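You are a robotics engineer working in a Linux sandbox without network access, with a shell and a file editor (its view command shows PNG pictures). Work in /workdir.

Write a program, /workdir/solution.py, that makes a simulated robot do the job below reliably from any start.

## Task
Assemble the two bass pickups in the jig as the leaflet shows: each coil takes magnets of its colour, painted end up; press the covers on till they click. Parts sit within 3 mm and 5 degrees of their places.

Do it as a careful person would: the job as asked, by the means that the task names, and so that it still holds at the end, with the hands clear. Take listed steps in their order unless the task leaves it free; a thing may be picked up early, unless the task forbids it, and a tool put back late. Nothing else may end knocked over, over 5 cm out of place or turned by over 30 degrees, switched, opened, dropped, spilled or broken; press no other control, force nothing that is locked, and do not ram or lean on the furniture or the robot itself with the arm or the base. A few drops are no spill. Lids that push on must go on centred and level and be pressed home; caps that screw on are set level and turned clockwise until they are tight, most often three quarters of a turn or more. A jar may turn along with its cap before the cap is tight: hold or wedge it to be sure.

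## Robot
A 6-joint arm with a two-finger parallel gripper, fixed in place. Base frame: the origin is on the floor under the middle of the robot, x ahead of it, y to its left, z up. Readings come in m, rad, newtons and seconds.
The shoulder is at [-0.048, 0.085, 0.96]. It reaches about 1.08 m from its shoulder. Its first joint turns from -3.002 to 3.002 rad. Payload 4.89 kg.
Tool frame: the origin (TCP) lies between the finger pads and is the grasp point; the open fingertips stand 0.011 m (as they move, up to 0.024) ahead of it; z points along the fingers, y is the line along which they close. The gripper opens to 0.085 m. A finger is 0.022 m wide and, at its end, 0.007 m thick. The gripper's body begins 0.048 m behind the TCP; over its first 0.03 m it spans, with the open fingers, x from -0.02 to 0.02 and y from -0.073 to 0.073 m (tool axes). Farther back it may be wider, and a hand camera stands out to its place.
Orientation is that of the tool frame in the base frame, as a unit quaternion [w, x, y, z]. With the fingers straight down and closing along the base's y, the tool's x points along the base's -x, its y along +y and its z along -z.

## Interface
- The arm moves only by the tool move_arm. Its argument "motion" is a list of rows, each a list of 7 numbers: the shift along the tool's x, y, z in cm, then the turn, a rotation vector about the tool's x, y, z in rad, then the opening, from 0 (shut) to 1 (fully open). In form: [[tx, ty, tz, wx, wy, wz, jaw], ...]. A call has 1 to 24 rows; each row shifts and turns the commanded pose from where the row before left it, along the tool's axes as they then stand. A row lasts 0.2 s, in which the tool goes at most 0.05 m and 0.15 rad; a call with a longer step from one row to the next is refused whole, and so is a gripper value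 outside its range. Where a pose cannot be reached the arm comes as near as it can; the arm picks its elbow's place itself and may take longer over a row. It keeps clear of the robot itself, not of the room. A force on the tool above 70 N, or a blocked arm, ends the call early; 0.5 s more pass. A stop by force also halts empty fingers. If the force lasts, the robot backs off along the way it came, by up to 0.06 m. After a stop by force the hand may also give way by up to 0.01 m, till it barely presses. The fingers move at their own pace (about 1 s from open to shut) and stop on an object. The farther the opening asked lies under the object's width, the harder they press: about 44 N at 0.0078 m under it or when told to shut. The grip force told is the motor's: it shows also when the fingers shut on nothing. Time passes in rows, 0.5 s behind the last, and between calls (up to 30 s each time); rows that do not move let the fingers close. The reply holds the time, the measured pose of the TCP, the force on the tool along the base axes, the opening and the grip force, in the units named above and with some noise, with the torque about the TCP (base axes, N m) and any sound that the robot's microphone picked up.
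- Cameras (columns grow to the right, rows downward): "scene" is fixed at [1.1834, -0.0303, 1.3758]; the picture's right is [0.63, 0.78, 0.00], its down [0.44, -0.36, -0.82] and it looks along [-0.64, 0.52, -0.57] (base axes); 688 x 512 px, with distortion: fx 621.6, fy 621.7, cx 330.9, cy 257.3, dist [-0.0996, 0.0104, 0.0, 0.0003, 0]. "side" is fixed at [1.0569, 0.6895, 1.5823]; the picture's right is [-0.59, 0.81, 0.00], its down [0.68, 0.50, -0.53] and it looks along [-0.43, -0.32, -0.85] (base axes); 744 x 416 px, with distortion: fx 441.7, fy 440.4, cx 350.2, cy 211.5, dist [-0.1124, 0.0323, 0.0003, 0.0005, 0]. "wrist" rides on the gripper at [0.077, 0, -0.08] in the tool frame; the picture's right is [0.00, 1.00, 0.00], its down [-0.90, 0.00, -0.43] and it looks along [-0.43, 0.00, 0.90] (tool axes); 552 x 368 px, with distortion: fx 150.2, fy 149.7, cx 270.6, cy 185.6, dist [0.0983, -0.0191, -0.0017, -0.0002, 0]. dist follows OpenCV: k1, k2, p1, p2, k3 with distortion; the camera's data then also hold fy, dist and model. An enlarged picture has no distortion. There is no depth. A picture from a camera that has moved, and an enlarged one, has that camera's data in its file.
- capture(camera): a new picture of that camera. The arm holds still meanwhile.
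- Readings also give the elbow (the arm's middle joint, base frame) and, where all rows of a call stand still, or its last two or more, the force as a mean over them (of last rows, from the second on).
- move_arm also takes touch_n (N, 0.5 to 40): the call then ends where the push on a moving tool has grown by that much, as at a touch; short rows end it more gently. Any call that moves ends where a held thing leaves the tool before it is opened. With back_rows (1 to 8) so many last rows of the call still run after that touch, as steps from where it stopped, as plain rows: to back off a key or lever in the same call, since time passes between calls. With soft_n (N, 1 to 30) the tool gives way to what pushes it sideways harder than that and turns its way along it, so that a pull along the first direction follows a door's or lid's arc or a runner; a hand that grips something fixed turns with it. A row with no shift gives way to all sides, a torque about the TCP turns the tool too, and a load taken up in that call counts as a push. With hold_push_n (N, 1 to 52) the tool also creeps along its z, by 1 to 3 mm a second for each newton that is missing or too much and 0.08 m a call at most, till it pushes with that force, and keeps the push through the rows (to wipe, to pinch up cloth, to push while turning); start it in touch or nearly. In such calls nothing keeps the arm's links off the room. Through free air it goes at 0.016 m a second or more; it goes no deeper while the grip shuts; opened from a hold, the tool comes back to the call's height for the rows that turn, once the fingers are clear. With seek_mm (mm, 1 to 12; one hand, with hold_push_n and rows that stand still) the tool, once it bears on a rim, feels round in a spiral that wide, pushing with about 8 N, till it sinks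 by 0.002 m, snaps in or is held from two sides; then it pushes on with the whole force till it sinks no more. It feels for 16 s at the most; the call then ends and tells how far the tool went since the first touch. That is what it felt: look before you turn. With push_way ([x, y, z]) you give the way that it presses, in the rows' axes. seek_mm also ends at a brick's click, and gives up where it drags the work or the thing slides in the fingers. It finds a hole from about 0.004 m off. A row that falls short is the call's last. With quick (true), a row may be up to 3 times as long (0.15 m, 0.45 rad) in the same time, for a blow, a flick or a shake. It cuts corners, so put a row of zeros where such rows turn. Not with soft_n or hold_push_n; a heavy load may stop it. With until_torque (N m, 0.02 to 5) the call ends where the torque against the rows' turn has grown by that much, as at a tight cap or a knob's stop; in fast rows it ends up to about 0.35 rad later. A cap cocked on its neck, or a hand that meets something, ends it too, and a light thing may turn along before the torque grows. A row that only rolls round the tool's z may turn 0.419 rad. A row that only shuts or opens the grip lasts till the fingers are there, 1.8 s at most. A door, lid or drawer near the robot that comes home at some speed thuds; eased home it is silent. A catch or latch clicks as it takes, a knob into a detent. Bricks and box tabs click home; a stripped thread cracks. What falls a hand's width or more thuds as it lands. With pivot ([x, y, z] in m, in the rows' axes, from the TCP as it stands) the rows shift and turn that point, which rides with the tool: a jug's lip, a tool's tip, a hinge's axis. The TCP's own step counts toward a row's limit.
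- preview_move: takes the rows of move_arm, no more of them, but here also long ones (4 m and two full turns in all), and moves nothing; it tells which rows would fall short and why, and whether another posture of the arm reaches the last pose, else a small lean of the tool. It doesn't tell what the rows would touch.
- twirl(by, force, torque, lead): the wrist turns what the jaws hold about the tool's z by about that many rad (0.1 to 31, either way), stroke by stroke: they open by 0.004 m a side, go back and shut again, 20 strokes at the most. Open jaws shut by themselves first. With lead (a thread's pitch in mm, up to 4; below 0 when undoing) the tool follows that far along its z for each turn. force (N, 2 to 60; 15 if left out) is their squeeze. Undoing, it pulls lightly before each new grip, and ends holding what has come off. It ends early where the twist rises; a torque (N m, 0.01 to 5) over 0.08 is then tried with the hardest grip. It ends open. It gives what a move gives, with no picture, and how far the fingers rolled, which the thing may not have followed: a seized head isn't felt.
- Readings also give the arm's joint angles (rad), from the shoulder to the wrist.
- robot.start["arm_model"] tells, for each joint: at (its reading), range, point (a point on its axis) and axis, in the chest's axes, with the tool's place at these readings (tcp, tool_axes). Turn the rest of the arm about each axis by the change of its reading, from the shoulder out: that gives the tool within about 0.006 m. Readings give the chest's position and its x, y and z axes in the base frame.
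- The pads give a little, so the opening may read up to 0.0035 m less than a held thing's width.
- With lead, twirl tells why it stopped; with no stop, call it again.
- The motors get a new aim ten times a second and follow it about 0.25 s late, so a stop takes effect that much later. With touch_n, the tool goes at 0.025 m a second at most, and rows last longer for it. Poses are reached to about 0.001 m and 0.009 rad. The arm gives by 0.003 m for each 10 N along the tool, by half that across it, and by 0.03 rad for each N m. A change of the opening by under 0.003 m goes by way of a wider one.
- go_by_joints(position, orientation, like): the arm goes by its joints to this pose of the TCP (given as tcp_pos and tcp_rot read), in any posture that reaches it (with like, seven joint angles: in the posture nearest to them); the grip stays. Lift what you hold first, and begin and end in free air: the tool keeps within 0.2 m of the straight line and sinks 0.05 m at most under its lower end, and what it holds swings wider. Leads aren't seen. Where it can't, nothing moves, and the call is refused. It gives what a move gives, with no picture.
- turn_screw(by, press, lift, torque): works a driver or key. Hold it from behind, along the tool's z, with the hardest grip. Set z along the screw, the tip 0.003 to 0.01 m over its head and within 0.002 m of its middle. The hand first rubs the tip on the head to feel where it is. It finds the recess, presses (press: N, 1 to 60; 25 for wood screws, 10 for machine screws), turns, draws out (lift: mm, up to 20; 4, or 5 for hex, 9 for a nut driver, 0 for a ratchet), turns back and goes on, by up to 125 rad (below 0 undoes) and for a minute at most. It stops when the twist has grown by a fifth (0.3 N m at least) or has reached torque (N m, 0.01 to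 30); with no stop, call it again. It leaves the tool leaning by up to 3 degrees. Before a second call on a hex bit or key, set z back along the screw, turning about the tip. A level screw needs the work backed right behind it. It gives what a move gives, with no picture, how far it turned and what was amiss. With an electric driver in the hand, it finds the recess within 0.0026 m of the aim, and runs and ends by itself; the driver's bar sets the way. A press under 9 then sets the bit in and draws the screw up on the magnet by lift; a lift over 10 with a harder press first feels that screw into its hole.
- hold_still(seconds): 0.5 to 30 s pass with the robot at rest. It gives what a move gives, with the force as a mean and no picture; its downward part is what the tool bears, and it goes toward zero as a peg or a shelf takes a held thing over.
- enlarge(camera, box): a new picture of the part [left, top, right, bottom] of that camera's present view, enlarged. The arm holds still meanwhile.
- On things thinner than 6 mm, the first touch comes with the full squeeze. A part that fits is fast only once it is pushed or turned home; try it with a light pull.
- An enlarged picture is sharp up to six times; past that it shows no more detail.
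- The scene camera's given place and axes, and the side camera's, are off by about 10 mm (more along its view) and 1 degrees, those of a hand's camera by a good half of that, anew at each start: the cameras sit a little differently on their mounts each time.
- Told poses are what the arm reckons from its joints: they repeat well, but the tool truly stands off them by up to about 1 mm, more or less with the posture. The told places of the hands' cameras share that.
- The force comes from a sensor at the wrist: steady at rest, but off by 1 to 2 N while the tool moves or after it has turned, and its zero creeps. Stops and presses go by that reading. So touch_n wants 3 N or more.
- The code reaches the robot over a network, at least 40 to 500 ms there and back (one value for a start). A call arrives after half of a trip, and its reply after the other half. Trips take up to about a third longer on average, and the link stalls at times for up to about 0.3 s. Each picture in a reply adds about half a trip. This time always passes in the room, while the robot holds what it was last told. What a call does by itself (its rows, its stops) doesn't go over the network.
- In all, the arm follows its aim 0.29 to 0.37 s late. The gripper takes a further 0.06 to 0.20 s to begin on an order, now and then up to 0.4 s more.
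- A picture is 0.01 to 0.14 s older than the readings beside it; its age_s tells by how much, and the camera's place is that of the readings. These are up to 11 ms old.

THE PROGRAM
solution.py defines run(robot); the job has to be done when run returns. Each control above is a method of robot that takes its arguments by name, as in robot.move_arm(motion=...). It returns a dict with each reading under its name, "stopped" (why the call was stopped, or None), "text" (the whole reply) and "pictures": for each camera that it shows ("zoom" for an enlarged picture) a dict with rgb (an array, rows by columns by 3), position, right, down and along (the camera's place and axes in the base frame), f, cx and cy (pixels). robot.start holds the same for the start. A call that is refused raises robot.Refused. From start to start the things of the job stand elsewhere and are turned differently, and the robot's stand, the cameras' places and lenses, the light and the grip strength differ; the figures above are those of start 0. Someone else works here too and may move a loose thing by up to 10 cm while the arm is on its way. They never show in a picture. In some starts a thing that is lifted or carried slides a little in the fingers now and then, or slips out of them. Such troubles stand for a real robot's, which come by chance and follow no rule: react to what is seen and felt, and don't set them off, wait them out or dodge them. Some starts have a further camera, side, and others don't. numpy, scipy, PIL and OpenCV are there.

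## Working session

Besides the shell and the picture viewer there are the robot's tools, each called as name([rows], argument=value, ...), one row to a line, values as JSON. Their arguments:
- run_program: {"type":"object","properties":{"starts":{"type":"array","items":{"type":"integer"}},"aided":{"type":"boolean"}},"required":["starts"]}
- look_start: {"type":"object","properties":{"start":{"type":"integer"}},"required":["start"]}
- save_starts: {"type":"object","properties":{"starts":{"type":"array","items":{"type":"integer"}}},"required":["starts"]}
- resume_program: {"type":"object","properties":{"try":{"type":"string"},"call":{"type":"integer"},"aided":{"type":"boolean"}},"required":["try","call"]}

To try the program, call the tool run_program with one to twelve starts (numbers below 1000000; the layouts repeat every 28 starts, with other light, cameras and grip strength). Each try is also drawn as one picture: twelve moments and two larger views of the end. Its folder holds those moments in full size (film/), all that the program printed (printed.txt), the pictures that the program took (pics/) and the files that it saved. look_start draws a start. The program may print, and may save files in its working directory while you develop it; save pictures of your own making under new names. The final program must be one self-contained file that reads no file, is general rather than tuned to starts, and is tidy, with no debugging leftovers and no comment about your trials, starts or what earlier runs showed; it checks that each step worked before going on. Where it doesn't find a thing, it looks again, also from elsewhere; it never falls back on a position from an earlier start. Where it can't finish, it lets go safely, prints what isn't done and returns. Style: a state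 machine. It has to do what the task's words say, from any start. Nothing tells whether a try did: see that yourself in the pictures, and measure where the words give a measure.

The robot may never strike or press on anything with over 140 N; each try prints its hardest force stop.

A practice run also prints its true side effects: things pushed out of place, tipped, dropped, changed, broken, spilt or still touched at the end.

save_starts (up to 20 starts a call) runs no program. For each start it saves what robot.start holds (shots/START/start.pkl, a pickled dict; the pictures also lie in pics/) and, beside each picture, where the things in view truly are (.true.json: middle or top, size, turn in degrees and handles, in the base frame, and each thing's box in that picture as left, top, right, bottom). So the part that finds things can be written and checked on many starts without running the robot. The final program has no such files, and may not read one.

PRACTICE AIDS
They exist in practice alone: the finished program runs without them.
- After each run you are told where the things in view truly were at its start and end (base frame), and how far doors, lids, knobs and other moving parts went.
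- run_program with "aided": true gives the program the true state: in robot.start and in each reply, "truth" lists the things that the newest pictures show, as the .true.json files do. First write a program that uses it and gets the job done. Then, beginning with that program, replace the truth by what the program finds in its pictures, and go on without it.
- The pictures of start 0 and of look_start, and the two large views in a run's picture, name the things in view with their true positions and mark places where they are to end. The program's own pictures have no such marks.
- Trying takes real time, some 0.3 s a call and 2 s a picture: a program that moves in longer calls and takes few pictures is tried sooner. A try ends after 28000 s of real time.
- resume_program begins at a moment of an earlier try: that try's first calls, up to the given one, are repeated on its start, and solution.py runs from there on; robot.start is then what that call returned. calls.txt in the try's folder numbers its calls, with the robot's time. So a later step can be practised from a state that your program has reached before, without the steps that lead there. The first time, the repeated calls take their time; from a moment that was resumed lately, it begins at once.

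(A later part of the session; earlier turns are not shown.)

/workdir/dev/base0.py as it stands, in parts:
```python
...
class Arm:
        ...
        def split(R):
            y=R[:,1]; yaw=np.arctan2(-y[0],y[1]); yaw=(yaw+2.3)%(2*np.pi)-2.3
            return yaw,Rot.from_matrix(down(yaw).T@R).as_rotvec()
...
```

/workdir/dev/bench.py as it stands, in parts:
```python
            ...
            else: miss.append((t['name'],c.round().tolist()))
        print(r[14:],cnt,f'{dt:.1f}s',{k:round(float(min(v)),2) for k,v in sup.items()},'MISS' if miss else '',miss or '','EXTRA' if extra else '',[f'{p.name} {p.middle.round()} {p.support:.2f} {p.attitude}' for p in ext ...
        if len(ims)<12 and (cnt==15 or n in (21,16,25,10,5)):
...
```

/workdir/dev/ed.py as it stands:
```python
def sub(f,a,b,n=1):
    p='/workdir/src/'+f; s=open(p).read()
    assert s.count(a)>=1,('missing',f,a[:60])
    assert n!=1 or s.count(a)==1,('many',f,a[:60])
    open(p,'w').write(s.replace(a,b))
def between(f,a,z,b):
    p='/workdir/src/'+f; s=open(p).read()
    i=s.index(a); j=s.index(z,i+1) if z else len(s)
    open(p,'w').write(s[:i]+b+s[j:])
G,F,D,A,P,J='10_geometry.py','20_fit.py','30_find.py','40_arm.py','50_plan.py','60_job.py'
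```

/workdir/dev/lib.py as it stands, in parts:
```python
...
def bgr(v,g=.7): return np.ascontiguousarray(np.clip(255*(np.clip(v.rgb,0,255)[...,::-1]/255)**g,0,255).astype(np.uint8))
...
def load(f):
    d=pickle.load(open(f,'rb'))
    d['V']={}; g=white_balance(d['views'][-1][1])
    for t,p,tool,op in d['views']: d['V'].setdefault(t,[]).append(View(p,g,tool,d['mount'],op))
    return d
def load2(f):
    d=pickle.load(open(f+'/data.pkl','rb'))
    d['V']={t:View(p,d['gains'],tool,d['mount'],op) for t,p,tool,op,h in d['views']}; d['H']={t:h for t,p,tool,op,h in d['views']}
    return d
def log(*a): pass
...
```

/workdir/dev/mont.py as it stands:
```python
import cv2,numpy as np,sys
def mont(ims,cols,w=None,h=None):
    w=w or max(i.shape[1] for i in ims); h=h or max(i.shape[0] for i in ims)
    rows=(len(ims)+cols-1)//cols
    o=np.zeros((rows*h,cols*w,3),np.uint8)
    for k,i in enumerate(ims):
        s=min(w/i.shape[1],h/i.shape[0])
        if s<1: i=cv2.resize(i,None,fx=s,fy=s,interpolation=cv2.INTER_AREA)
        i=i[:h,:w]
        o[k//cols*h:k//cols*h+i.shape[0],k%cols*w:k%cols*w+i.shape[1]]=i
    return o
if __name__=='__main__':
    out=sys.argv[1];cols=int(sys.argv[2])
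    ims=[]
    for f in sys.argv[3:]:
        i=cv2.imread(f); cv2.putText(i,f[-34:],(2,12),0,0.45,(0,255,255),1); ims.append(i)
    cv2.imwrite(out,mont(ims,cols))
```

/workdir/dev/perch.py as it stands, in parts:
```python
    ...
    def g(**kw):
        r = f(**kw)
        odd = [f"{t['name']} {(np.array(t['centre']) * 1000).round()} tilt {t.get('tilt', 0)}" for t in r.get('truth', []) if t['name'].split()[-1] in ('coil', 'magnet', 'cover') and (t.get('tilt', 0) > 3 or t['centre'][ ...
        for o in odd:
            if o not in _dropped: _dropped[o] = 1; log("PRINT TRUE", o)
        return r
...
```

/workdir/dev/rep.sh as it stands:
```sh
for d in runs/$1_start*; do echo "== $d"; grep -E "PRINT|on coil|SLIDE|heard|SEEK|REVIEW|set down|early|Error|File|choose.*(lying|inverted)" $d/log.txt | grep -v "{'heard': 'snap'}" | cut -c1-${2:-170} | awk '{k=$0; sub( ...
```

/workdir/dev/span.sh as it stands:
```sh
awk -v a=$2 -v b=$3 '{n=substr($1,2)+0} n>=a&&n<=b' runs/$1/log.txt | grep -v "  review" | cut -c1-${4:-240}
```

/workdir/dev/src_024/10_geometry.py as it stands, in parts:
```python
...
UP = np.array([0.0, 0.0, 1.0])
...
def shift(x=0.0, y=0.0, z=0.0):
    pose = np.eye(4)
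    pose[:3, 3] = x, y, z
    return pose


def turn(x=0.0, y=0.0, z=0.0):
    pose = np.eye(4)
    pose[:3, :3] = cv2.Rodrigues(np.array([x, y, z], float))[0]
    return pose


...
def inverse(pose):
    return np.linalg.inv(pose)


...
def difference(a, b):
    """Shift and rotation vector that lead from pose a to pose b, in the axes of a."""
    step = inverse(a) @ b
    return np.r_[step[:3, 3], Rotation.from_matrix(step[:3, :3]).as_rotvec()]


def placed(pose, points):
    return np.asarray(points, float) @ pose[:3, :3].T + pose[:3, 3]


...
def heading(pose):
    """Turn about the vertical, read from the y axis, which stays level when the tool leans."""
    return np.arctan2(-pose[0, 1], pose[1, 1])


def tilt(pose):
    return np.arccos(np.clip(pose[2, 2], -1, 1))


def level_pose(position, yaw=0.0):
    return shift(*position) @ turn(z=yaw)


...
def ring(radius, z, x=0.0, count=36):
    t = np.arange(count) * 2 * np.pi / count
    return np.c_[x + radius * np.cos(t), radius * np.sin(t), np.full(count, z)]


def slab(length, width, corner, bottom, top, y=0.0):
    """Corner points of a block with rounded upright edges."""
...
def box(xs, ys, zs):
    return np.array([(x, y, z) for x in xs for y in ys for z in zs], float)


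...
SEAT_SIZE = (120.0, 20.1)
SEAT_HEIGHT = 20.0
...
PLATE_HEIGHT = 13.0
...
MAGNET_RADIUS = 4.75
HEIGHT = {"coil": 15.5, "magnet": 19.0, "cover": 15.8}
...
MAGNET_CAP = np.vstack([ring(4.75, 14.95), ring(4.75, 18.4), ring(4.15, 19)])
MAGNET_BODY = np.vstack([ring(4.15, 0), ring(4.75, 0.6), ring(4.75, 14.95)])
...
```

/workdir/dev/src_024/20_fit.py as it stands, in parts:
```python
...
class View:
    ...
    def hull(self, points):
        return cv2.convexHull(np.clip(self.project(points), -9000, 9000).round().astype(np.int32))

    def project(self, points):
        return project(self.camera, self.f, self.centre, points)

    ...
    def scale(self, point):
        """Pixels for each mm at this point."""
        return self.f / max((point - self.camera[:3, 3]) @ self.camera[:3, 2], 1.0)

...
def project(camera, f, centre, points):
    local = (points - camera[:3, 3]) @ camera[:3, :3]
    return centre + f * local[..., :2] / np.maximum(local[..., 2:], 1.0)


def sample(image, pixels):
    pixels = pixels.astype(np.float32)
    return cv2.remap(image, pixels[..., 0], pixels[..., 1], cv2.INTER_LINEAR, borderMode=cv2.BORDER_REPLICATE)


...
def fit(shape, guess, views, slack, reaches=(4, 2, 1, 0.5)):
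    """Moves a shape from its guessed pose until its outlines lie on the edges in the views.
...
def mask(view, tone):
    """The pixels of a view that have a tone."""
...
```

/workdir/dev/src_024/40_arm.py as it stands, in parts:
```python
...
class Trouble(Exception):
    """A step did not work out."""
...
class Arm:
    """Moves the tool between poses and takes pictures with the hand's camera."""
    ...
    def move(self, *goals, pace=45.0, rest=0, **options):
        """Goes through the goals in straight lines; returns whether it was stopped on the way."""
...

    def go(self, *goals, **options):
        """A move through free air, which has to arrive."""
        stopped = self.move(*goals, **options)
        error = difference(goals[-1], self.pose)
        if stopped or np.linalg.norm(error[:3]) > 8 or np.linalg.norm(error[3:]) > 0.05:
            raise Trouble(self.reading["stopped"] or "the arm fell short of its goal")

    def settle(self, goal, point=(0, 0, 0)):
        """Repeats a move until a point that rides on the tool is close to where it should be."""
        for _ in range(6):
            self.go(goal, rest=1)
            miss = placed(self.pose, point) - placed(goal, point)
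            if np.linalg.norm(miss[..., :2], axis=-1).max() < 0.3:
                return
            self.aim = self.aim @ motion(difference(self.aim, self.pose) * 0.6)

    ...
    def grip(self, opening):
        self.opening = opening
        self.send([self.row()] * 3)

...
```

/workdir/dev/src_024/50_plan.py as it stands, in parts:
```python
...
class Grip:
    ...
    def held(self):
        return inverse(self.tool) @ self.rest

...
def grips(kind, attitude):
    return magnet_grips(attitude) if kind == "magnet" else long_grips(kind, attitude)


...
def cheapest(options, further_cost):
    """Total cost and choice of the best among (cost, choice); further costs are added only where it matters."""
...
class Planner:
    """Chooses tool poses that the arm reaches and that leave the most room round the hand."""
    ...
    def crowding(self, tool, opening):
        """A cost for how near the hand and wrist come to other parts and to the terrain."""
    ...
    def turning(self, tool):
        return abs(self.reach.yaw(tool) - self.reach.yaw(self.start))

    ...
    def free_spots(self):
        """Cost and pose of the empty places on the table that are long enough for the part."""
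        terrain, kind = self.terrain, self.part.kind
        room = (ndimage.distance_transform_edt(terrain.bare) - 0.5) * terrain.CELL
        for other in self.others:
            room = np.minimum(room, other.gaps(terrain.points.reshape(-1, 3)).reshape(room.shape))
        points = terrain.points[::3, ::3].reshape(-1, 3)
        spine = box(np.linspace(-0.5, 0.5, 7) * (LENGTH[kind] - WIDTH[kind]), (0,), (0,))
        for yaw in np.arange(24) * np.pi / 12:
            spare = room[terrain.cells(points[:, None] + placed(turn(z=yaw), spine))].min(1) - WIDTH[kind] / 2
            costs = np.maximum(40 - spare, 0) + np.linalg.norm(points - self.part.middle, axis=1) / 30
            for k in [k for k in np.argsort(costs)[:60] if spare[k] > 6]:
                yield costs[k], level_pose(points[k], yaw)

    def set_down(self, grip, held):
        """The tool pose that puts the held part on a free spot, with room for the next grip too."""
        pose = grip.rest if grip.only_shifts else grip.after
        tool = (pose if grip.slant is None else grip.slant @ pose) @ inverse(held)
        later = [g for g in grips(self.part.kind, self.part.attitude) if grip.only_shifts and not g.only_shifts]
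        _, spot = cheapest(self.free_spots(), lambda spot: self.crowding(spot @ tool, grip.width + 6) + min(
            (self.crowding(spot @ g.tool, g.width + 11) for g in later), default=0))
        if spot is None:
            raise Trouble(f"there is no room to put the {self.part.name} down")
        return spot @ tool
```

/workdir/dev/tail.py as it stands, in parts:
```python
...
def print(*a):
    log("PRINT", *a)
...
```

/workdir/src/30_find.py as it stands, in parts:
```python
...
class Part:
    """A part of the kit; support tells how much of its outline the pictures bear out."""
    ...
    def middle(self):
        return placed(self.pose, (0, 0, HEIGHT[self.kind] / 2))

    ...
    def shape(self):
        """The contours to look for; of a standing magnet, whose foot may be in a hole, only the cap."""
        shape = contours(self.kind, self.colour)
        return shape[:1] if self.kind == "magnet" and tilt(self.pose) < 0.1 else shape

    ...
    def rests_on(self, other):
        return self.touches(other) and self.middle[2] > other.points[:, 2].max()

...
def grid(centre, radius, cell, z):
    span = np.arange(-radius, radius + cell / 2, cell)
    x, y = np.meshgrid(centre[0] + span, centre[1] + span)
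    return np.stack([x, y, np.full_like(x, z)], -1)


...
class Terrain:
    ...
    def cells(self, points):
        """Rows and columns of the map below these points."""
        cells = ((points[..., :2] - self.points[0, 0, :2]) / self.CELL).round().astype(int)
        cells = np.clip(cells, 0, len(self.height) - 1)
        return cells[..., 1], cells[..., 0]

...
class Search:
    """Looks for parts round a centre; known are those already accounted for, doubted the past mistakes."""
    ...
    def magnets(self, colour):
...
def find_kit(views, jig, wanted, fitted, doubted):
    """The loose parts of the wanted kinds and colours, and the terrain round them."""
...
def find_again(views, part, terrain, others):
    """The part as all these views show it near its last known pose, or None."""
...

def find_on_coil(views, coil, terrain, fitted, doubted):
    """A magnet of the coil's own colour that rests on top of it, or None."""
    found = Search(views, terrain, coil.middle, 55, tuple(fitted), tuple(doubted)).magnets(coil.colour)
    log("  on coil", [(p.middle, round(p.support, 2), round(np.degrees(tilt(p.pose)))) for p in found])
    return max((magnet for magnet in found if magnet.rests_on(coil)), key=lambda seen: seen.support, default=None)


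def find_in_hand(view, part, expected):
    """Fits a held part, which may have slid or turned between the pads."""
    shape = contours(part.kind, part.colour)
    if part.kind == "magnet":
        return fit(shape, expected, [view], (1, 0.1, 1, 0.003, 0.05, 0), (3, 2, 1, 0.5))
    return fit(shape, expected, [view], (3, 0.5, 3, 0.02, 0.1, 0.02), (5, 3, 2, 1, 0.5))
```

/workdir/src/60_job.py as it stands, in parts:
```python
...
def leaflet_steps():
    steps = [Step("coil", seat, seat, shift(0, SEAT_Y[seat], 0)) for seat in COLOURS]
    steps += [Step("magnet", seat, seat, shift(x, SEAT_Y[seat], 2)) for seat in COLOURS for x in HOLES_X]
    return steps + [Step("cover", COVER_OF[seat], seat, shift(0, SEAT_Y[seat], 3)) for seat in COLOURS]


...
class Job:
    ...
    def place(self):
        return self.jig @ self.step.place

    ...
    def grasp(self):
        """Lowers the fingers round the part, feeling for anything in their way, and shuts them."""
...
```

run_program(starts=[19,26], aided=true)

```text
start 19: the program ran to its end; ended at 869 s after 420 calls; force stops 0; side effects: none; picture: runs/025_start19/film.png
truly, at the start (base frame, m): red pickup coil middle [0.407, 0.439, 0.748], turned 88.0 degrees; red pole magnet middle [0.411, 0.313, 0.75], turned 20.0 degrees; red pole magnet middle [0.647, 0.29, 0.75], turned -41.0 degrees; red pole magnet middle [0.497, 0.513, 0.75], turned -166.0 degrees; red pole magnet middle [0.625, 0.52, 0.75], turned -66.0 degrees; blue pickup coil middle [0.334, 0.391, 0.748], turned 74.0 degrees; blue pole magnet middle [0.569, 0.28, 0.75], turned 1.0 degrees; blue pole magnet middle [0.587, 0.515, 0.75], turned -58.0 degrees; blue pole magnet middle [0.727, 0.328, 0.75], turned -145.0 degrees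; blue pole magnet middle [0.576, 0.251, 0.75], turned 3.0 degrees; black pickup cover middle [0.472, 0.215, 0.748], turned -68.0 degrees; cream pickup cover middle [0.363, 0.237, 0.748], turned -170.0 degrees; spare gear wheel middle [0.705, 0.235, 0.744], turned 180.0 degrees; thumb nut middle [0.829, 0.243, 0.818], turned 180.0 degrees; stripped gear wheel middle [0.829, 0.243, 0.805], turned 180.0 degrees; thumb nut middle [0.829, 0.297, 0.818], turned 180.0 degrees
truly, at the end (base frame, m): red pickup coil middle [0.515, 0.369, 0.768], turned 0.0 degrees; red pole magnet middle [0.411, 0.313, 0.75], turned 20.0 degrees; red pole magnet middle [0.647, 0.29, 0.75], turned -41.0 degrees; red pole magnet middle [0.497, 0.513, 0.75], turned -166.0 degrees; red pole magnet middle [0.625, 0.52, 0.75], turned -66.0 degrees; blue pickup coil middle [0.515, 0.441, 0.768], turned 0.0 degrees; blue pole magnet middle [0.487, 0.441, 0.772], turned 80.0 degrees; blue pole magnet middle [0.525, 0.441, 0.772], turned -77.0 degrees; blue pole magnet middle [0.54, 0.44, 0.78], turned 109.0 degrees; blue pole magnet middle [0.506, 0.441, 0.772], turned 95.0 degrees; black pickup cover middle [0.472, 0.215, 0.748], turned -68.0 degrees; cream pickup cover middle [0.363, 0.237, 0.748], turned -170.0 degrees; magnet rack middle [0.66, 0.405, 0.744], turned 0.0 degrees; thumb nut middle [0.829, 0.297, 0.818], turned 180.0 degrees; brass gear wheel middle [0.829, 0.297, 0.805], turned 180.0 degrees; thumb nut middle [0.829, 0.243, 0.818], turned 180.0 degrees

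start 26: the program ran to its end; ended at 1503 s after 673 calls; force stops 0; side effects: none; picture: runs/025_start26/film.png
truly, at the start (base frame, m): red pickup coil middle [0.375, 0.401, 0.748], turned -90.0 degrees; red pole magnet middle [0.431, 0.55, 0.75], turned 180.0 degrees; red pole magnet middle [0.421, 0.333, 0.75], turned -116.0 degrees; red pole magnet middle [0.741, 0.377, 0.75], turned -12.0 degrees; red pole magnet middle [0.639, 0.302, 0.75], turned 86.0 degrees; blue pickup coil middle [0.511, 0.321, 0.748], turned 8.0 degrees; blue pole magnet middle [0.717, 0.531, 0.75], turned -16.0 degrees; blue pole magnet middle [0.488, 0.567, 0.75], turned -131.0 degrees; blue pole magnet middle [0.676, 0.353, 0.75], turned -2.0 degrees; blue pole magnet middle [0.685, 0.563, 0.75], turned -122.0 degrees; black pickup cover middle [0.361, 0.233, 0.748], turned -174.0 degrees; cream pickup cover middle [0.531, 0.248, 0.748], turned -155.0 degrees; spare gear wheel middle [0.705, 0.285, 0.744], turned 180.0 degrees; thumb nut middle [0.829, 0.293, 0.818], turned 180.0 degrees; nylon thrust washer middle [0.829, 0.293, 0.812], turned 180.0 degrees; stripped gear wheel middle [0.829, 0.293, 0.805], turned 180.0 degrees
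truly, at the end (base frame, m): red pickup coil middle [0.515, 0.419, 0.768], turned 0.0 degrees; red pole magnet middle [0.431, 0.55, 0.75], turned 180.0 degrees; red pole magnet middle [0.421, 0.333, 0.75], turned -116.0 degrees; red pole magnet middle [0.741, 0.377, 0.75], turned -12.0 degrees; red pole magnet middle [0.639, 0.302, 0.75], turned 86.0 degrees; blue pickup coil middle [0.515, 0.491, 0.768], turned 0.0 degrees; blue pole magnet middle [0.774, 0.591, 0.745], turned -76.0 degrees; blue pole magnet middle [0.487, 0.491, 0.772], turned 147.0 degrees; blue pole magnet middle [0.506, 0.491, 0.772], turned 33.0 degrees; blue pole magnet middle [0.526, 0.485, 0.78], turned 125.0 degrees; black pickup cover middle [0.361, 0.233, 0.748], turned -174.0 degrees; cream pickup cover middle [0.531, 0.248, 0.748], turned -155.0 degrees; scrap tray middle [0.81, 0.485, 0.754], turned 0.0 degrees; magnet rack middle [0.66, 0.455, 0.744], turned 0.0 degrees; thumb nut middle [0.829, 0.347, 0.818], turned 180.0 degrees; nylon thrust washer middle [0.829, 0.347, 0.812], turned 180.0 degrees
```

```bash
cd /workdir; sed -i 's/PRINT|SLIDE/PRINT|on coil|SLIDE/' dev/rep.sh; sh dev/rep.sh 025 170 90 | grep -v "dropped on purpose\|set down\|early"
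```

```text
== runs/025_start19
[42] PRINT examine: the blue coil is not where it was
[67] PRINT TRUE blue pickup coil [515. 441. 790.] tilt 0
[92] PRINT TRUE red pickup coil [515. 369. 790.] tilt 0
[116] PRINT DROP blue magnet [-16.  42.  23.] 0.60
[122] PRINT TRUE blue pole magnet [495. 444. 785.] tilt 0
[143]   on coil [(array([495.21, 443.96, 785.24]), 0.93, 0)]
[143] PRINT search_coil 4 (array([495.21, 443.96, 785.24]), 'upright', 0.93, 0, False)
[149] PRINT TRUE blue pole magnet [487. 441. 799.] tilt 0
[171] PRINT DROP blue magnet [-6. 42. 22.] 0.45
[177] PRINT TRUE blue pole magnet [510. 445. 785.] tilt 0
[198]   on coil [(array([510.4 , 444.71, 785.38]), 0.98, 0)]
[198] PRINT search_coil 4 (array([510.4 , 444.71, 785.38]), 'upright', 0.98, 2, False)
[204] PRINT TRUE blue pole magnet [505. 440. 798.] tilt 0
[228] PRINT DROP blue magnet [21. 33. 22.] 0.45
[234] PRINT TRUE blue pole magnet [533. 438. 785.] tilt 0
[255]   on coil [(array([533.19, 437.93, 785.31]), 0.94, 0)]
[255] PRINT search_coil 4 (array([533.19, 437.93, 785.31]), 'upright', 0.94, 1, False)
[261] PRINT TRUE blue pole magnet [525. 441. 799.] tilt 1
[285] PRINT DROP blue magnet [40. 38. 23.] 0.60
[291] PRINT TRUE blue pole magnet [540. 440. 780.] tilt 75
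[312]   on coil []
[331] PRINT search_further: no loose blue magnet is in sight
[356]   on coil []
[375] PRINT search_further: no loose blue magnet is in sight
[400]   on coil []
[419] PRINT search_further: no loose blue magnet is in sight
[420] PRINT Not fitted: blue magnet, red magnet, red magnet, red magnet, red magnet, cream cover, black cover
== runs/025_start26
[47] PRINT TRUE blue pickup coil [515. 491. 790.] tilt 0
[72] PRINT TRUE red pickup coil [515. 419. 790.] tilt 0
[91] PRINT DROP blue magnet [-25.  43.  23.] 0.60
[97] PRINT TRUE blue pole magnet [487. 486. 780.] tilt 68
[113]   on coil []
[140] PRINT TRUE blue pole magnet [486. 491. 799.] tilt 0
[149]  SEEK 6.36 [-0.59 -0.61 13.54] [-1.2 -1.6  8.8]
[149] PRINT insert: the blue magnet does not go in
[156] PRINT TRUE blue pole magnet [490. 484. 780.] tilt 90
[170]   on coil []
[179] PRINT TRUE blue pole magnet [486. 491. 799.] tilt 1
[188]  SEEK 4.88 [-1.11 -0.07 10.62] [ 2.2 -0.4  7.2]
[188] PRINT insert: the blue magnet does not go in
[195] PRINT TRUE blue pole magnet [775. 590. 745.] tilt 90
[195] PRINT TRUE blue pole magnet [495. 482. 780.] tilt 90
[209]   on coil []
[218] PRINT TRUE blue pole magnet [487. 491. 799.] tilt 0
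[222]  SEEK 2.06 [-0.33  1.22  8.89] [ 0.4 -0.6  1.1]
[222] PRINT insert: the blue magnet does not go in
[229] PRINT TRUE blue pole magnet [497. 484. 780.] tilt 91
[243]   on coil []
[270] PRINT TRUE blue pole magnet [487. 491. 799.] tilt 1
[279]  SEEK 2.56 [-0.95 -1.05  9.62] [-0.5  0.5  1.5]
[279] PRINT insert: the blue magnet does not go in
[286] PRINT TRUE blue pole magnet [497. 483. 780.] tilt 90
[300]   on coil []
[334]  SEEK 1.84 [-2.27  0.25  6.56] [0.3 0.2 1.5]
[342] PRINT TRUE blue pole magnet [504. 484. 780.] tilt 90
[351] PRINT DROP blue magnet [-9. 44. 23.] 0.60
[357] PRINT TRUE blue pole magnet [504. 483. 780.] tilt 90
[357] PRINT TRUE blue pole magnet [508. 543. 745.] tilt 90
[373]   on coil []
[373] choose blue magnet [774.58 592.05 744.56] cost 95.62 yaw -1.62 lean [11.98  0.56] lying True 30.00
[382] PRINT grasp: the arm fell short of its goal
[402]   on coil []
[402] choose blue magnet [774.73 590.41 744.43] cost 87.26 yaw -2.94 lean [ 8.46 -0.05] lying True 20.50
[412] PRINT examine: the arm fell short of its goal
[432]   on coil []
[450] choose blue magnet [503.73 482.57 778.83] cost 71.62 yaw 1.52 lean [-32.31  -0.17] lying False 20.50
[483]   on coil []
[510] PRINT TRUE blue pole magnet [506. 491. 799.] tilt 0
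[520] choose blue magnet [505.17 543.37 744.38] cost 53.21 yaw 1.37 lean [-0.66  0.08] lying True 20.50
[536] PRINT TRUE blue pole magnet [382. 543. 745.] tilt 90
[550]   on coil []
[550] choose blue magnet [382.79 541.56 743.56] cost 0.51 yaw 0.54 lean [-39.54  -0.02] lying False 20.50
[584]   on coil []
[592] PRINT DROP blue magnet [23. 39. 23.] 0.60
[598] PRINT TRUE blue pole magnet [526. 485. 780.] tilt 90
[614]   on coil []
[632] choose blue magnet [774.62 588.31 746.58] cost 115.70 yaw 0.57 lean [-9.12  0.03] lying True 20.50
[645] PRINT set_down: there is no room to put the blue magnet down
[673] PRINT Not fitted: blue magnet, blue magnet, red magnet, red magnet, red magnet, red magnet, cream cover, black cover
```

```bash
cd /workdir && cat > /tmp/t.py <<'E'
exec(open('/workdir/dev/lib.py').read())
ims=[]
for run,call in (('025_start19',312),('025_start26',113),('025_start26',209),('025_start26',614)):
    d=load2('runs/'+run); ks=sorted(d['V'])
    ims+=[cv2.resize(bgr(d['V'][k]),None,fx=.75,fy=.75) for k in ks if k<=call][-4:]
cv2.imwrite('/tmp/m.png',mont(ims,4))
E
python /tmp/t.py; sh dev/span.sh 025_start26 373 383 250;  sh dev/span.sh 025_start26 402 413 250; sh dev/span.sh 025_start26 632 673 250
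```

```text
[373]   on coil []
[373] choose blue magnet [774.58 592.05 744.56] cost 95.62 yaw -1.62 lean [11.98  0.56] lying True 30.00
[381]   again [('lying', 0.72), ('lying', 0.74)]
[381]   shows 0.98
[381]   shows 0.86
[381] examine [ 0.62 -1.71 -0.8 ] foot -0.33 tilt 1.58 0.74
[382]    >> {'out of reach, approached as far as the arm can': 'row 7 (row 7: joint 3 at its end (1 is at the shoulder); short by 0.002 m and 0.052 rad)'}
[382] PRINT grasp: the arm fell short of its goal
[402]   on coil []
[402] choose blue magnet [774.73 590.41 744.43] cost 87.26 yaw -2.94 lean [ 8.46 -0.05] lying True 20.50
[412] PRINT examine: the arm fell short of its goal
[632] survey 15 black cover [361 233 748] 0.97 0; cream cover [531 248 748] 0.98 0; blue magnet [526 485 779] 0.81 90; blue magnet [775 588 747] 0.79 93; red magnet [741 377 750] 0.96 0; red magnet [431 550 749] 1.00 0; red magnet [639 302 750] 1.00 
[632] choose blue magnet [774.62 588.31 746.58] cost 115.70 yaw 0.57 lean [-9.12  0.03] lying True 20.50
[639]   again [('lying', 0.76), ('lying', 0.87)]
[639]   shows 0.79
[639]   shows 0.89
[639] examine [ 0.52  2.27 -3.08] foot -0.74 tilt 1.54 0.87
[642]  touched early -0.09
[644] grasp 9.20 25.20 [ 0.  -0.2 -0.5] held [12.83  0.   20.62]
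[645] PRINT set_down: there is no room to put the blue magnet down
[646] PRINT set_down: there is no room to put the blue magnet down
[647] PRINT set_down: there is no room to put the blue magnet down
[648] PRINT set_down: there is no room to put the blue magnet down
[649] PRINT set_down: there is no room to put the blue magnet down
[650] PRINT set_down: there is no room to put the blue magnet down
[651] PRINT set_down: there is no room to put the blue magnet down
[652] PRINT set_down: there is no room to put the blue magnet down
[653] PRINT set_down: there is no room to put the blue magnet down
[654] PRINT set_down: there is no room to put the blue magnet down
[655] PRINT set_down: there is no room to put the blue magnet down
[656] PRINT set_down: there is no room to put the blue magnet down
[657] PRINT set_down: there is no room to put the blue magnet down
[658] PRINT set_down: there is no room to put the blue magnet down
[659] PRINT set_down: there is no room to put the blue magnet down
[660] PRINT set_down: there is no room to put the blue magnet down
[661] PRINT set_down: there is no room to put the blue magnet down
[662] PRINT set_down: there is no room to put the blue magnet down
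[663] PRINT set_down: there is no room to put the blue magnet down
[664] PRINT set_down: there is no room to put the blue magnet down
[665] PRINT set_down: there is no room to put the blue magnet down
[666] PRINT set_down: there is no room to put the blue magnet down
[667] PRINT set_down: there is no room to put the blue magnet down
[668] PRINT set_down: there is no room to put the blue magnet down
[669] PRINT set_down: there is no room to put the blue magnet down
[670] PRINT set_down: there is no room to put the blue magnet down
[673] PRINT Not fitted: blue magnet, blue magnet, red magnet, red magnet, red magnet, red magnet, cream cover, black cover
```

View /tmp/m.png

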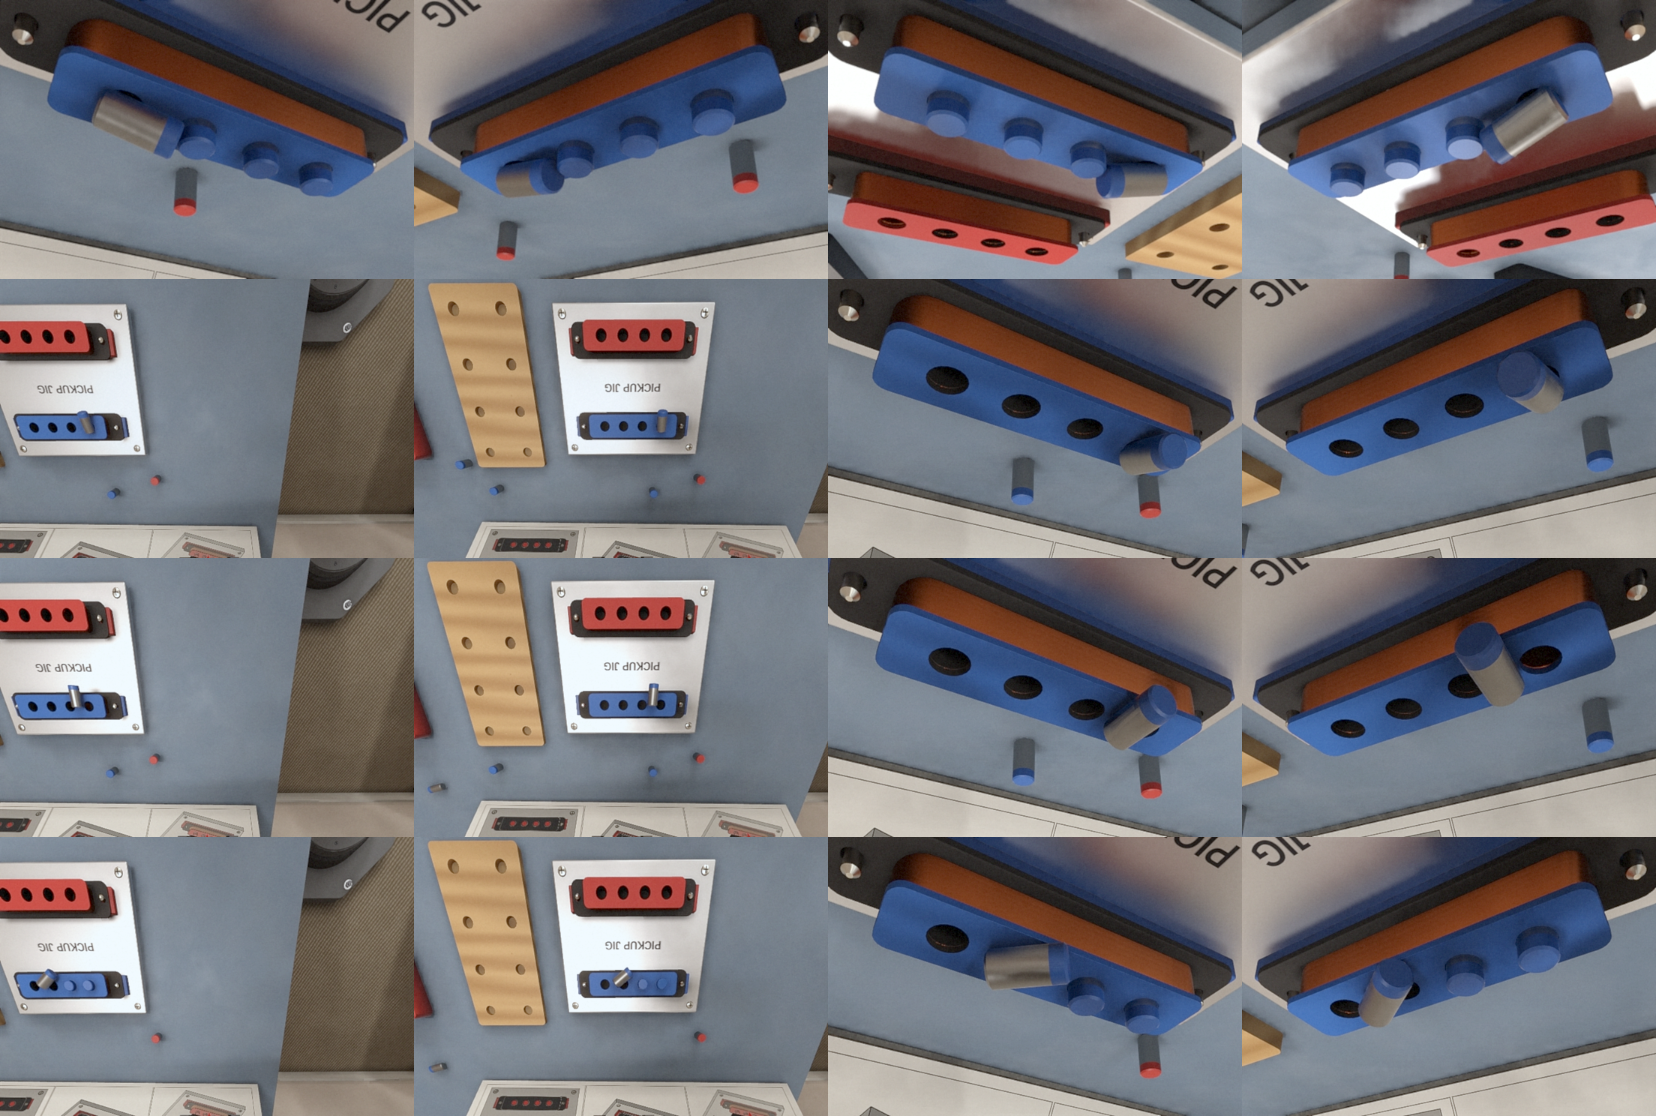

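```bash
cd /workdir && cat > /tmp/t.py <<'E'
exec(open('/workdir/dev/lib.py').read())
d=load2('runs/025_start26'); ks=sorted(d['V']); jig=d['jig']; st=leaflet_steps()
V=[d['V'][k] for k in ks if 598<k<=632]; V=V[:6]+V[8:]; print(len(V))
fitted=[Part(s.kind,s.colour,jig@s.place) for s in st[:4]]
L,T=find_kit(V,jig,sorted({(s.kind,s.colour) for s in st[4:]}),fitted,[])
p=[q for q in L if q.middle[0]>770][0]
seen=find_again([d['V'][k] for k in ks if 632<k<=639],p,T,[q for q in L if q is not p]+fitted); p.pose=seen.pose
class R: start=pickle.load(open('shots/26/start.pkl','rb'))
arm=Arm(R); arm.aim=d['V'][639].tool
pl=Planner(arm,T,p,[q for q in L if q is not p]+fitted); g=pl.grasp([],80,20)
print(p.middle,p.attitude,g.cost,g.grip.held[:3,3],T.bare.sum())
sp=list(pl.free_spots()); print(len(sp),np.min([s[:3,3] for c,s in sp],0),np.max([s[:3,3] for c,s in sp],0))
tool=g.grip.rest@inverse(g.grip.held)
print(np.isfinite([pl.crowding(s@tool,15) for c,s in sp]).mean(),[np.isfinite([pl.crowding(s@h.tool,15) for c,s in sp]).mean() for h in grips('magnet','lying')[:2]])
im=cv2.applyColorMap(np.clip(T.height*1.8,0,255).astype(np.uint8),cv2.COLORMAP_JET); im[T.bare]=(60,60,60)
for c,s in sp: im[T.cells(s[:3,3])]=255
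cv2.imwrite('/tmp/m.png',cv2.resize(im,None,fx=3,fy=3,interpolation=0)[::-1].copy())
E
python /tmp/t.py; sed -n 402,414p runs/025_start26/calls.txt; ls runs/025_start26
```

```text
15
[775.14 590.58 743.5 ] lying 100.59014078983135 [12.91  0.   19.67] 9815
1440 [754.77 574.85 739.25] [889.77 694.85 739.25]
0.02638888888888889 [np.float64(0.18888888888888888), np.float64(0.29097222222222224)]
402 871.6 s enlarge
403 878.1 s move_arm
404 883.7 s move_arm
405 889.3 s move_arm
406 890.6 s move_arm
407 890.7 s enlarge
408 896.4 s move_arm
409 902.1 s move_arm
410 907.7 s move_arm
411 913.3 s move_arm
412 916.1 s move_arm
413 917.6 s move_arm
414 919.3 s move_arm
calls.txt
data.pkl
dbg_047_1.jpg
dbg_072_2.jpg
dbg_140_3.jpg
dbg_179_4.jpg
dbg_218_5.jpg
dbg_270_6.jpg
dbg_327_7.jpg
dbg_510_8.jpg
film
film.png
log.txt
pics
printed.txt
solution.py
```

```bash
cd /workdir && cat > /tmp/e.py <<'E'
exec(open('/workdir/dev/ed.py').read())
between(A,"    def go(self","    def settle",'''    def go(self, *goals, **options):
        """A move through free air, which has to arrive, if need be at a second go."""
        for route in (goals, goals[-1:]):
            if self.move(*route, **options):
                raise Trouble(self.reading["stopped"])
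            error = difference(goals[-1], self.pose)
            if np.linalg.norm(error[:3]) < 8 and np.linalg.norm(error[3:]) < 0.05:
                return
            log("PRINT short", error)
        raise Trouble("the arm fell short of its goal")

''')
sub(P,'''            costs = np.maximum(40 - spare, 0) + np.linalg.norm(points - self.part.middle, axis=1) / 30
            for k in [k for k in np.argsort(costs)[:60] if spare[k] > 6]:
                yield costs[k], level_pose(points[k], yaw)
''','''            for k in np.flatnonzero(spare > 6):
                yield max(40 - spare[k], 0) + detours[k] / 40, level_pose(points[k], yaw)
''')
sub(P,'''        spine = box(''','''        detours = sum(np.linalg.norm(points - end, axis=1) for end in (self.part.middle, terrain.jig[:3, 3]))
        spine = box(''')
sub(P,'''        _, spot = cheapest(self.free_spots(), lambda spot: self.crowding(spot @ tool, grip.width + 6) + min(
            (self.crowding(spot @ g.tool, g.width + 11) for g in later), default=0))
''','''        later = sorted(later, key=lambda g: g.cost)[:4]

        def further_cost(spot):
            next_grip = min((self.crowding(spot @ g.tool, g.width + 11) for g in later), default=0)
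            return self.crowding(spot @ tool, grip.width + 6) + self.turning(spot @ tool) + next_grip

        _, spot = cheapest(self.free_spots(), further_cost)
''')
between(D,"def find_on_coil","def find_in_hand",'''def lying_on_coil(views, coil, fitted):
    """The magnet that best explains where the coil's paint is hidden and where paint shows out of place."""
    painted = [placed(part.pose, part.shape[0].points) for part in fitted if part.colour == coil.colour]
    seat = placed(coil.pose, slab(*SEAT_SIZE, 0.5, 2 * (PLATE_HEIGHT - SEAT_HEIGHT), 0))
    evidence = []
    for view in views:
        due, known = np.zeros((2,) + view.hidden.shape, np.uint8)
        for points in painted:
            cv2.fillConvexPoly(due, view.hull(points), 1)
        for points in (*painted, seat):
            cv2.fillConvexPoly(known, view.hull(points), 1)
        paint, hole = mask(view, coil.colour), view.rgb.max(-1) < 25
        evidence.append((np.where(paint, -1, due * ~hole).astype(np.float32),
                         np.where(paint, 1.0 - known, -1).astype(np.float32)))
    probes = [np.vstack([ring(radius, z, count=6) for radius in (2, 4.3) for z in levels])
              for levels in ((0.7, 5, 10, 14.2), (15.8, 18.3))]

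    def best_near(pose, offsets, turns):
        middles, scored = placed(pose, UP * HEIGHT["magnet"] / 2) + offsets, []
        for rotation in turns:
            score = sum(weight * sample(image, view.project(middles[:, None] + placed(rotation, points))).mean(1)
                        for view, images in zip(views, evidence)
                        for image, points, weight in zip(images, probes, (1, 0.4)))
            scored.append((score.max() / len(views), shift(*middles[score.argmax()]) @ rotation))
        return max(scored, key=lambda pair: pair[0])

    def turns(yaws, angles):
        return [turn(z=yaw) @ turn(y=angle) @ shift(z=-HEIGHT["magnet"] / 2) for yaw in yaws for angle in angles]

    start = coil.pose @ shift(z=HEIGHT["coil"] + MAGNET_RADIUS - HEIGHT["magnet"] / 2)
    offsets = box(range(-44, 45, 2), range(-10, 11, 2), (0,)) @ coil.pose[:3, :3].T
    score, pose = best_near(start, offsets, turns(np.arange(24) * np.pi / 12, (np.pi / 2, 1.1)))
    score, pose = best_near(pose, grid((0, 0), 2, 0.5, 0).reshape(-1, 3),
                            turns(heading(pose) + np.linspace(-0.3, 0.3, 9), np.radians(range(40, 111, 10))))
    return Part("magnet", coil.colour, pose, score)


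def find_on_coil(views, coil, terrain, fitted, doubted):
    """A magnet of the coil's own colour that rests on top of it, or None."""
    found = Search(views, terrain, coil.middle, 55, tuple(fitted), tuple(doubted)).magnets(coil.colour)
    log("  on coil", [(p.middle, round(p.support, 2), round(np.degrees(tilt(p.pose)))) for p in found])
    return max((magnet for magnet in found if magnet.rests_on(coil)), key=lambda seen: seen.support, default=None)


''')
E
python /tmp/e.py; cat > dev/stray.py <<'E'
exec(open('/workdir/dev/lib.py').read())
import time,re
ims=[]
for run,n,call,cnt,top in eval(sys.argv[1]):
    d=load2('runs/'+run); ks=sorted(d['V']); jig=d['jig']; st=leaflet_steps()
    V=[d['V'][k] for k in ks if k<=call][-cnt:][:2]+[[d['V'][k] for k in ks if k<=call][-cnt-7]] if top else [d['V'][k] for k in ks if k<=call][-cnt:]
    fitted=[Part(s.kind,s.colour,jig@s.place) for s in st[:n]]
    t0=time.time(); p=lying_on_coil(V,fitted[n>=6],fitted); dt=time.time()-t0
    f=fit(p.shape,p.pose,V,(1,1,1,.1,.1,0),(1.5,1,.5))
    tr=[l.split('TRUE')[1].strip() for l in open(f'runs/{run}/log.txt') if 'TRUE' in l and call-25<int(l[1:l.index(']')])<=call]
    print(run,call,f'{dt:.1f}s',p.middle,round(float(p.support),2),round(np.degrees(tilt(p.pose))),'fit',Part('magnet','',f.pose).middle,f.shares,tr)
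    for v in V:
        z=4/v.scale(p.middle); im=cv2.resize(bgr(v),None,fx=z,fy=z)
        for pts,c in ((MAGNET_BODY,(0,255,255)),(MAGNET_CAP,(255,0,255))): cv2.polylines(im,[(v.hull(placed(p.pose,pts))*z).astype(np.int32)],True,c)
        ims.append(cv2.getRectSubPix(im,(170,140),tuple(map(float,v.project(p.middle)*z))))
cv2.imwrite('/tmp/m.png',mont(ims,9))
E
python dev/stray.py "[('025_start19',2,143,4,1),('025_start19',3,198,4,1),('025_start19',5,312,4,1)]+[('025_start26',n,c,2,1) for n,c in ((2,113),(2,170),(2,209),(2,243),(3,373),(3,483),(4,550),(4,584),(4,614))]"
```

```text
025_start19 143 0.5s [515.17 436.32 780.27] 242.32 40 fit [515.24 436.39 780.56] [0.09 0.18] ['blue pole magnet [495. 444. 785.] tilt 0']
025_start19 198 0.4s [487.18 437.34 780.27] 255.01 60 fit [487.39 437.5  780.6 ] [0.18 0.28] ['blue pole magnet [510. 445. 785.] tilt 0']
025_start19 312 0.5s [521.17 436.31 780.27] 255.02 60 fit [520.2  437.3  780.73] [0.25 0.19] ['blue pole magnet [540. 440. 780.] tilt 75']
025_start26 113 0.3s [489.24 481.32 779.5 ] 252.42 70 fit [489.95 480.86 779.11] [0.25 0.41] ['blue pole magnet [487. 486. 780.] tilt 68']
025_start26 170 0.4s [528.72 488.87 779.5 ] 220.85 40 fit [529.55 489.02 779.49] [0.08 0.22] ['blue pole magnet [490. 484. 780.] tilt 90']
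025_start26 209 0.3s [477.23 486.31 779.5 ] 224.31 60 fit [477.21 487.07 778.12] [0.09 0.24] ['blue pole magnet [775. 590. 745.] tilt 90', 'blue pole magnet [495. 482. 780.] tilt 90']
025_start26 243 0.3s [483.23 485.81 779.5 ] 229.83 50 fit [482.47 485.54 779.72] [0.15 0.4 ] ['blue pole magnet [497. 484. 780.] tilt 91']
025_start26 373 0.3s [487.73 488.82 779.5 ] 255.02 60 fit [488.74 488.32 779.64] [0.33 0.36] ['blue pole magnet [504. 483. 780.] tilt 90', 'blue pole magnet [508. 543. 745.] tilt 90']
025_start26 483 0.3s [486.73 484.82 779.5 ] 255.01 50 fit [487.47 483.97 779.28] [0.11 0.23] []
025_start26 550 0.3s [498.73 482.33 779.5 ] 255.07 90 fit [498.61 481.46 778.45] [0.22 0.46] ['blue pole magnet [382. 543. 745.] tilt 90']
025_start26 584 0.3s [506.23 486.84 779.5 ] 169.89 50 fit [506.3  487.65 779.44] [0.2  0.11] []
025_start26 614 0.3s [494.23 485.82 779.5 ] 255.02 80 fit [494.41 484.87 779.71] [0.11 0.27] ['blue pole magnet [526. 485. 780.] tilt 90']
```

View /tmp/m.png

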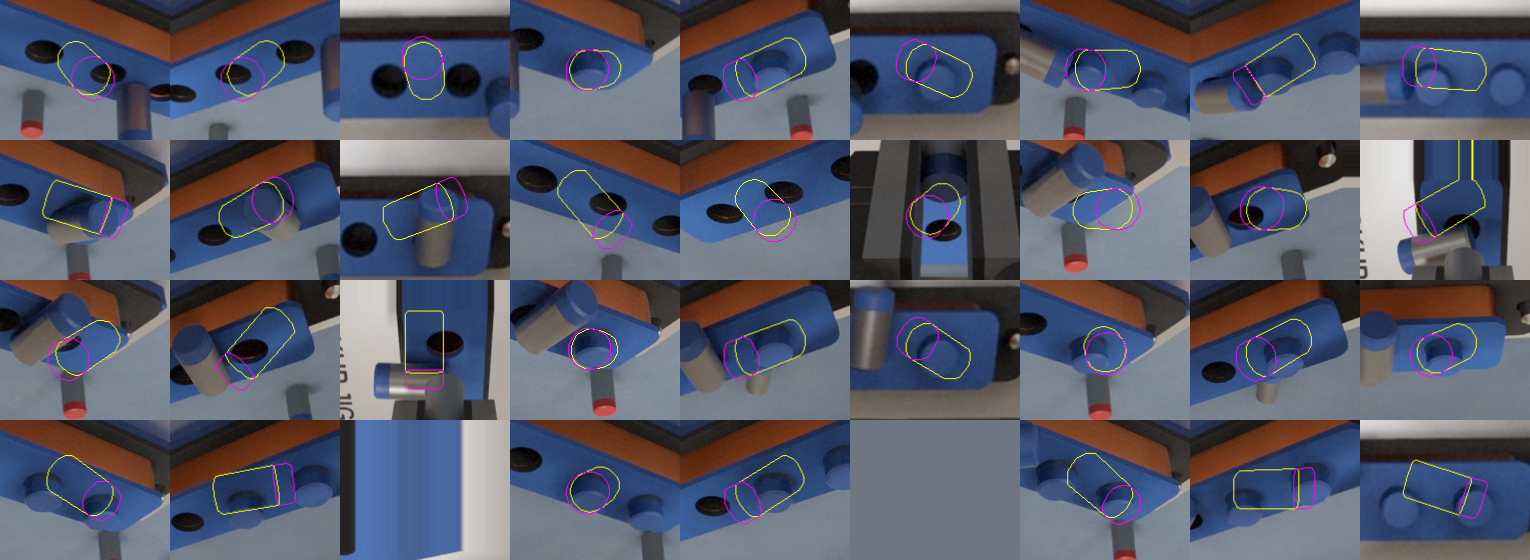

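```bash
cd /workdir && cat > /tmp/e.py <<'E'
exec(open('/workdir/dev/ed.py').read())
sub(D,"view.hidden.shape, np.uint8)\n        for points in painted","view.hidden.shape, np.float32)\n        for points in painted")
between(D,"        evidence.append((","    probes = ",'''        evidence.append((np.where(paint, -1, due * ~hole), np.where(paint, 1 - known, -1)))
''')
E
python /tmp/e.py; sed -i 's/\[-cnt-7\]/[-cnt-1]/' dev/stray.py; python dev/stray.py "[('025_start19',2,143,4,1),('025_start19',3,198,4,1),('025_start19',5,312,4,1)]+[('025_start26',n,c,2,1) for n,c in ((2,113),(2,170),(2,209),(2,243),(3,373),(3,483),(4,550),(4,584),(4,614))]"
```

```text
025_start19 143 0.4s [561.19 451.28 780.27] -0.16 110 fit [559.72 451.71 779.49] [0.07 0.06] ['blue pole magnet [495. 444. 785.] tilt 0']
025_start19 198 0.3s [560.69 451.78 780.27] -0.14 110 fit [559.92 453.1  779.26] [0.1  0.07] ['blue pole magnet [510. 445. 785.] tilt 0']
025_start19 312 0.3s [539.68 439.8  780.27] 0.53 70 fit [539.36 439.95 780.1 ] [0.77 0.88] ['blue pole magnet [540. 440. 780.] tilt 75']
025_start26 113 0.3s [486.23 488.32 779.5 ] 0.26 80 fit [486.24 486.17 779.48] [0.54 0.94] ['blue pole magnet [487. 486. 780.] tilt 68']
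025_start26 170 0.3s [488.73 484.32 779.5 ] 0.51 80 fit [489.19 484.09 779.61] [0.73 0.91] ['blue pole magnet [490. 484. 780.] tilt 90']
025_start26 209 0.4s [494.73 481.83 779.5 ] 0.55 90 fit [494.69 481.78 779.82] [0.85 0.88] ['blue pole magnet [775. 590. 745.] tilt 90', 'blue pole magnet [495. 482. 780.] tilt 90']
025_start26 243 0.3s [496.73 483.33 779.5 ] 0.47 90 fit [496.46 483.32 779.83] [0.83 0.94] ['blue pole magnet [497. 484. 780.] tilt 91']
025_start26 373 0.3s [504.23 483.34 779.5 ] 0.49 90 fit [503.92 483.13 779.51] [0.8  0.92] ['blue pole magnet [504. 483. 780.] tilt 90', 'blue pole magnet [508. 543. 745.] tilt 90']
025_start26 483 0.3s [470.21 502.3  779.5 ] -0.16 110 fit [471.08 503.43 777.79] [0.11 0.18] []
025_start26 550 0.3s [468.72 499.3  779.5 ] -0.16 110 fit [468.23 498.67 778.93] [0.11 0.13] ['blue pole magnet [382. 543. 745.] tilt 90']
025_start26 584 0.4s [560.71 501.9  779.5 ] -0.12 110 fit [560.67 502.45 777.78] [0.11 0.02] []
025_start26 614 0.3s [525.73 485.37 779.5 ] 0.71 90 fit [525.61 485.06 779.51] [0.59 0.94] ['blue pole magnet [526. 485. 780.] tilt 90']
```

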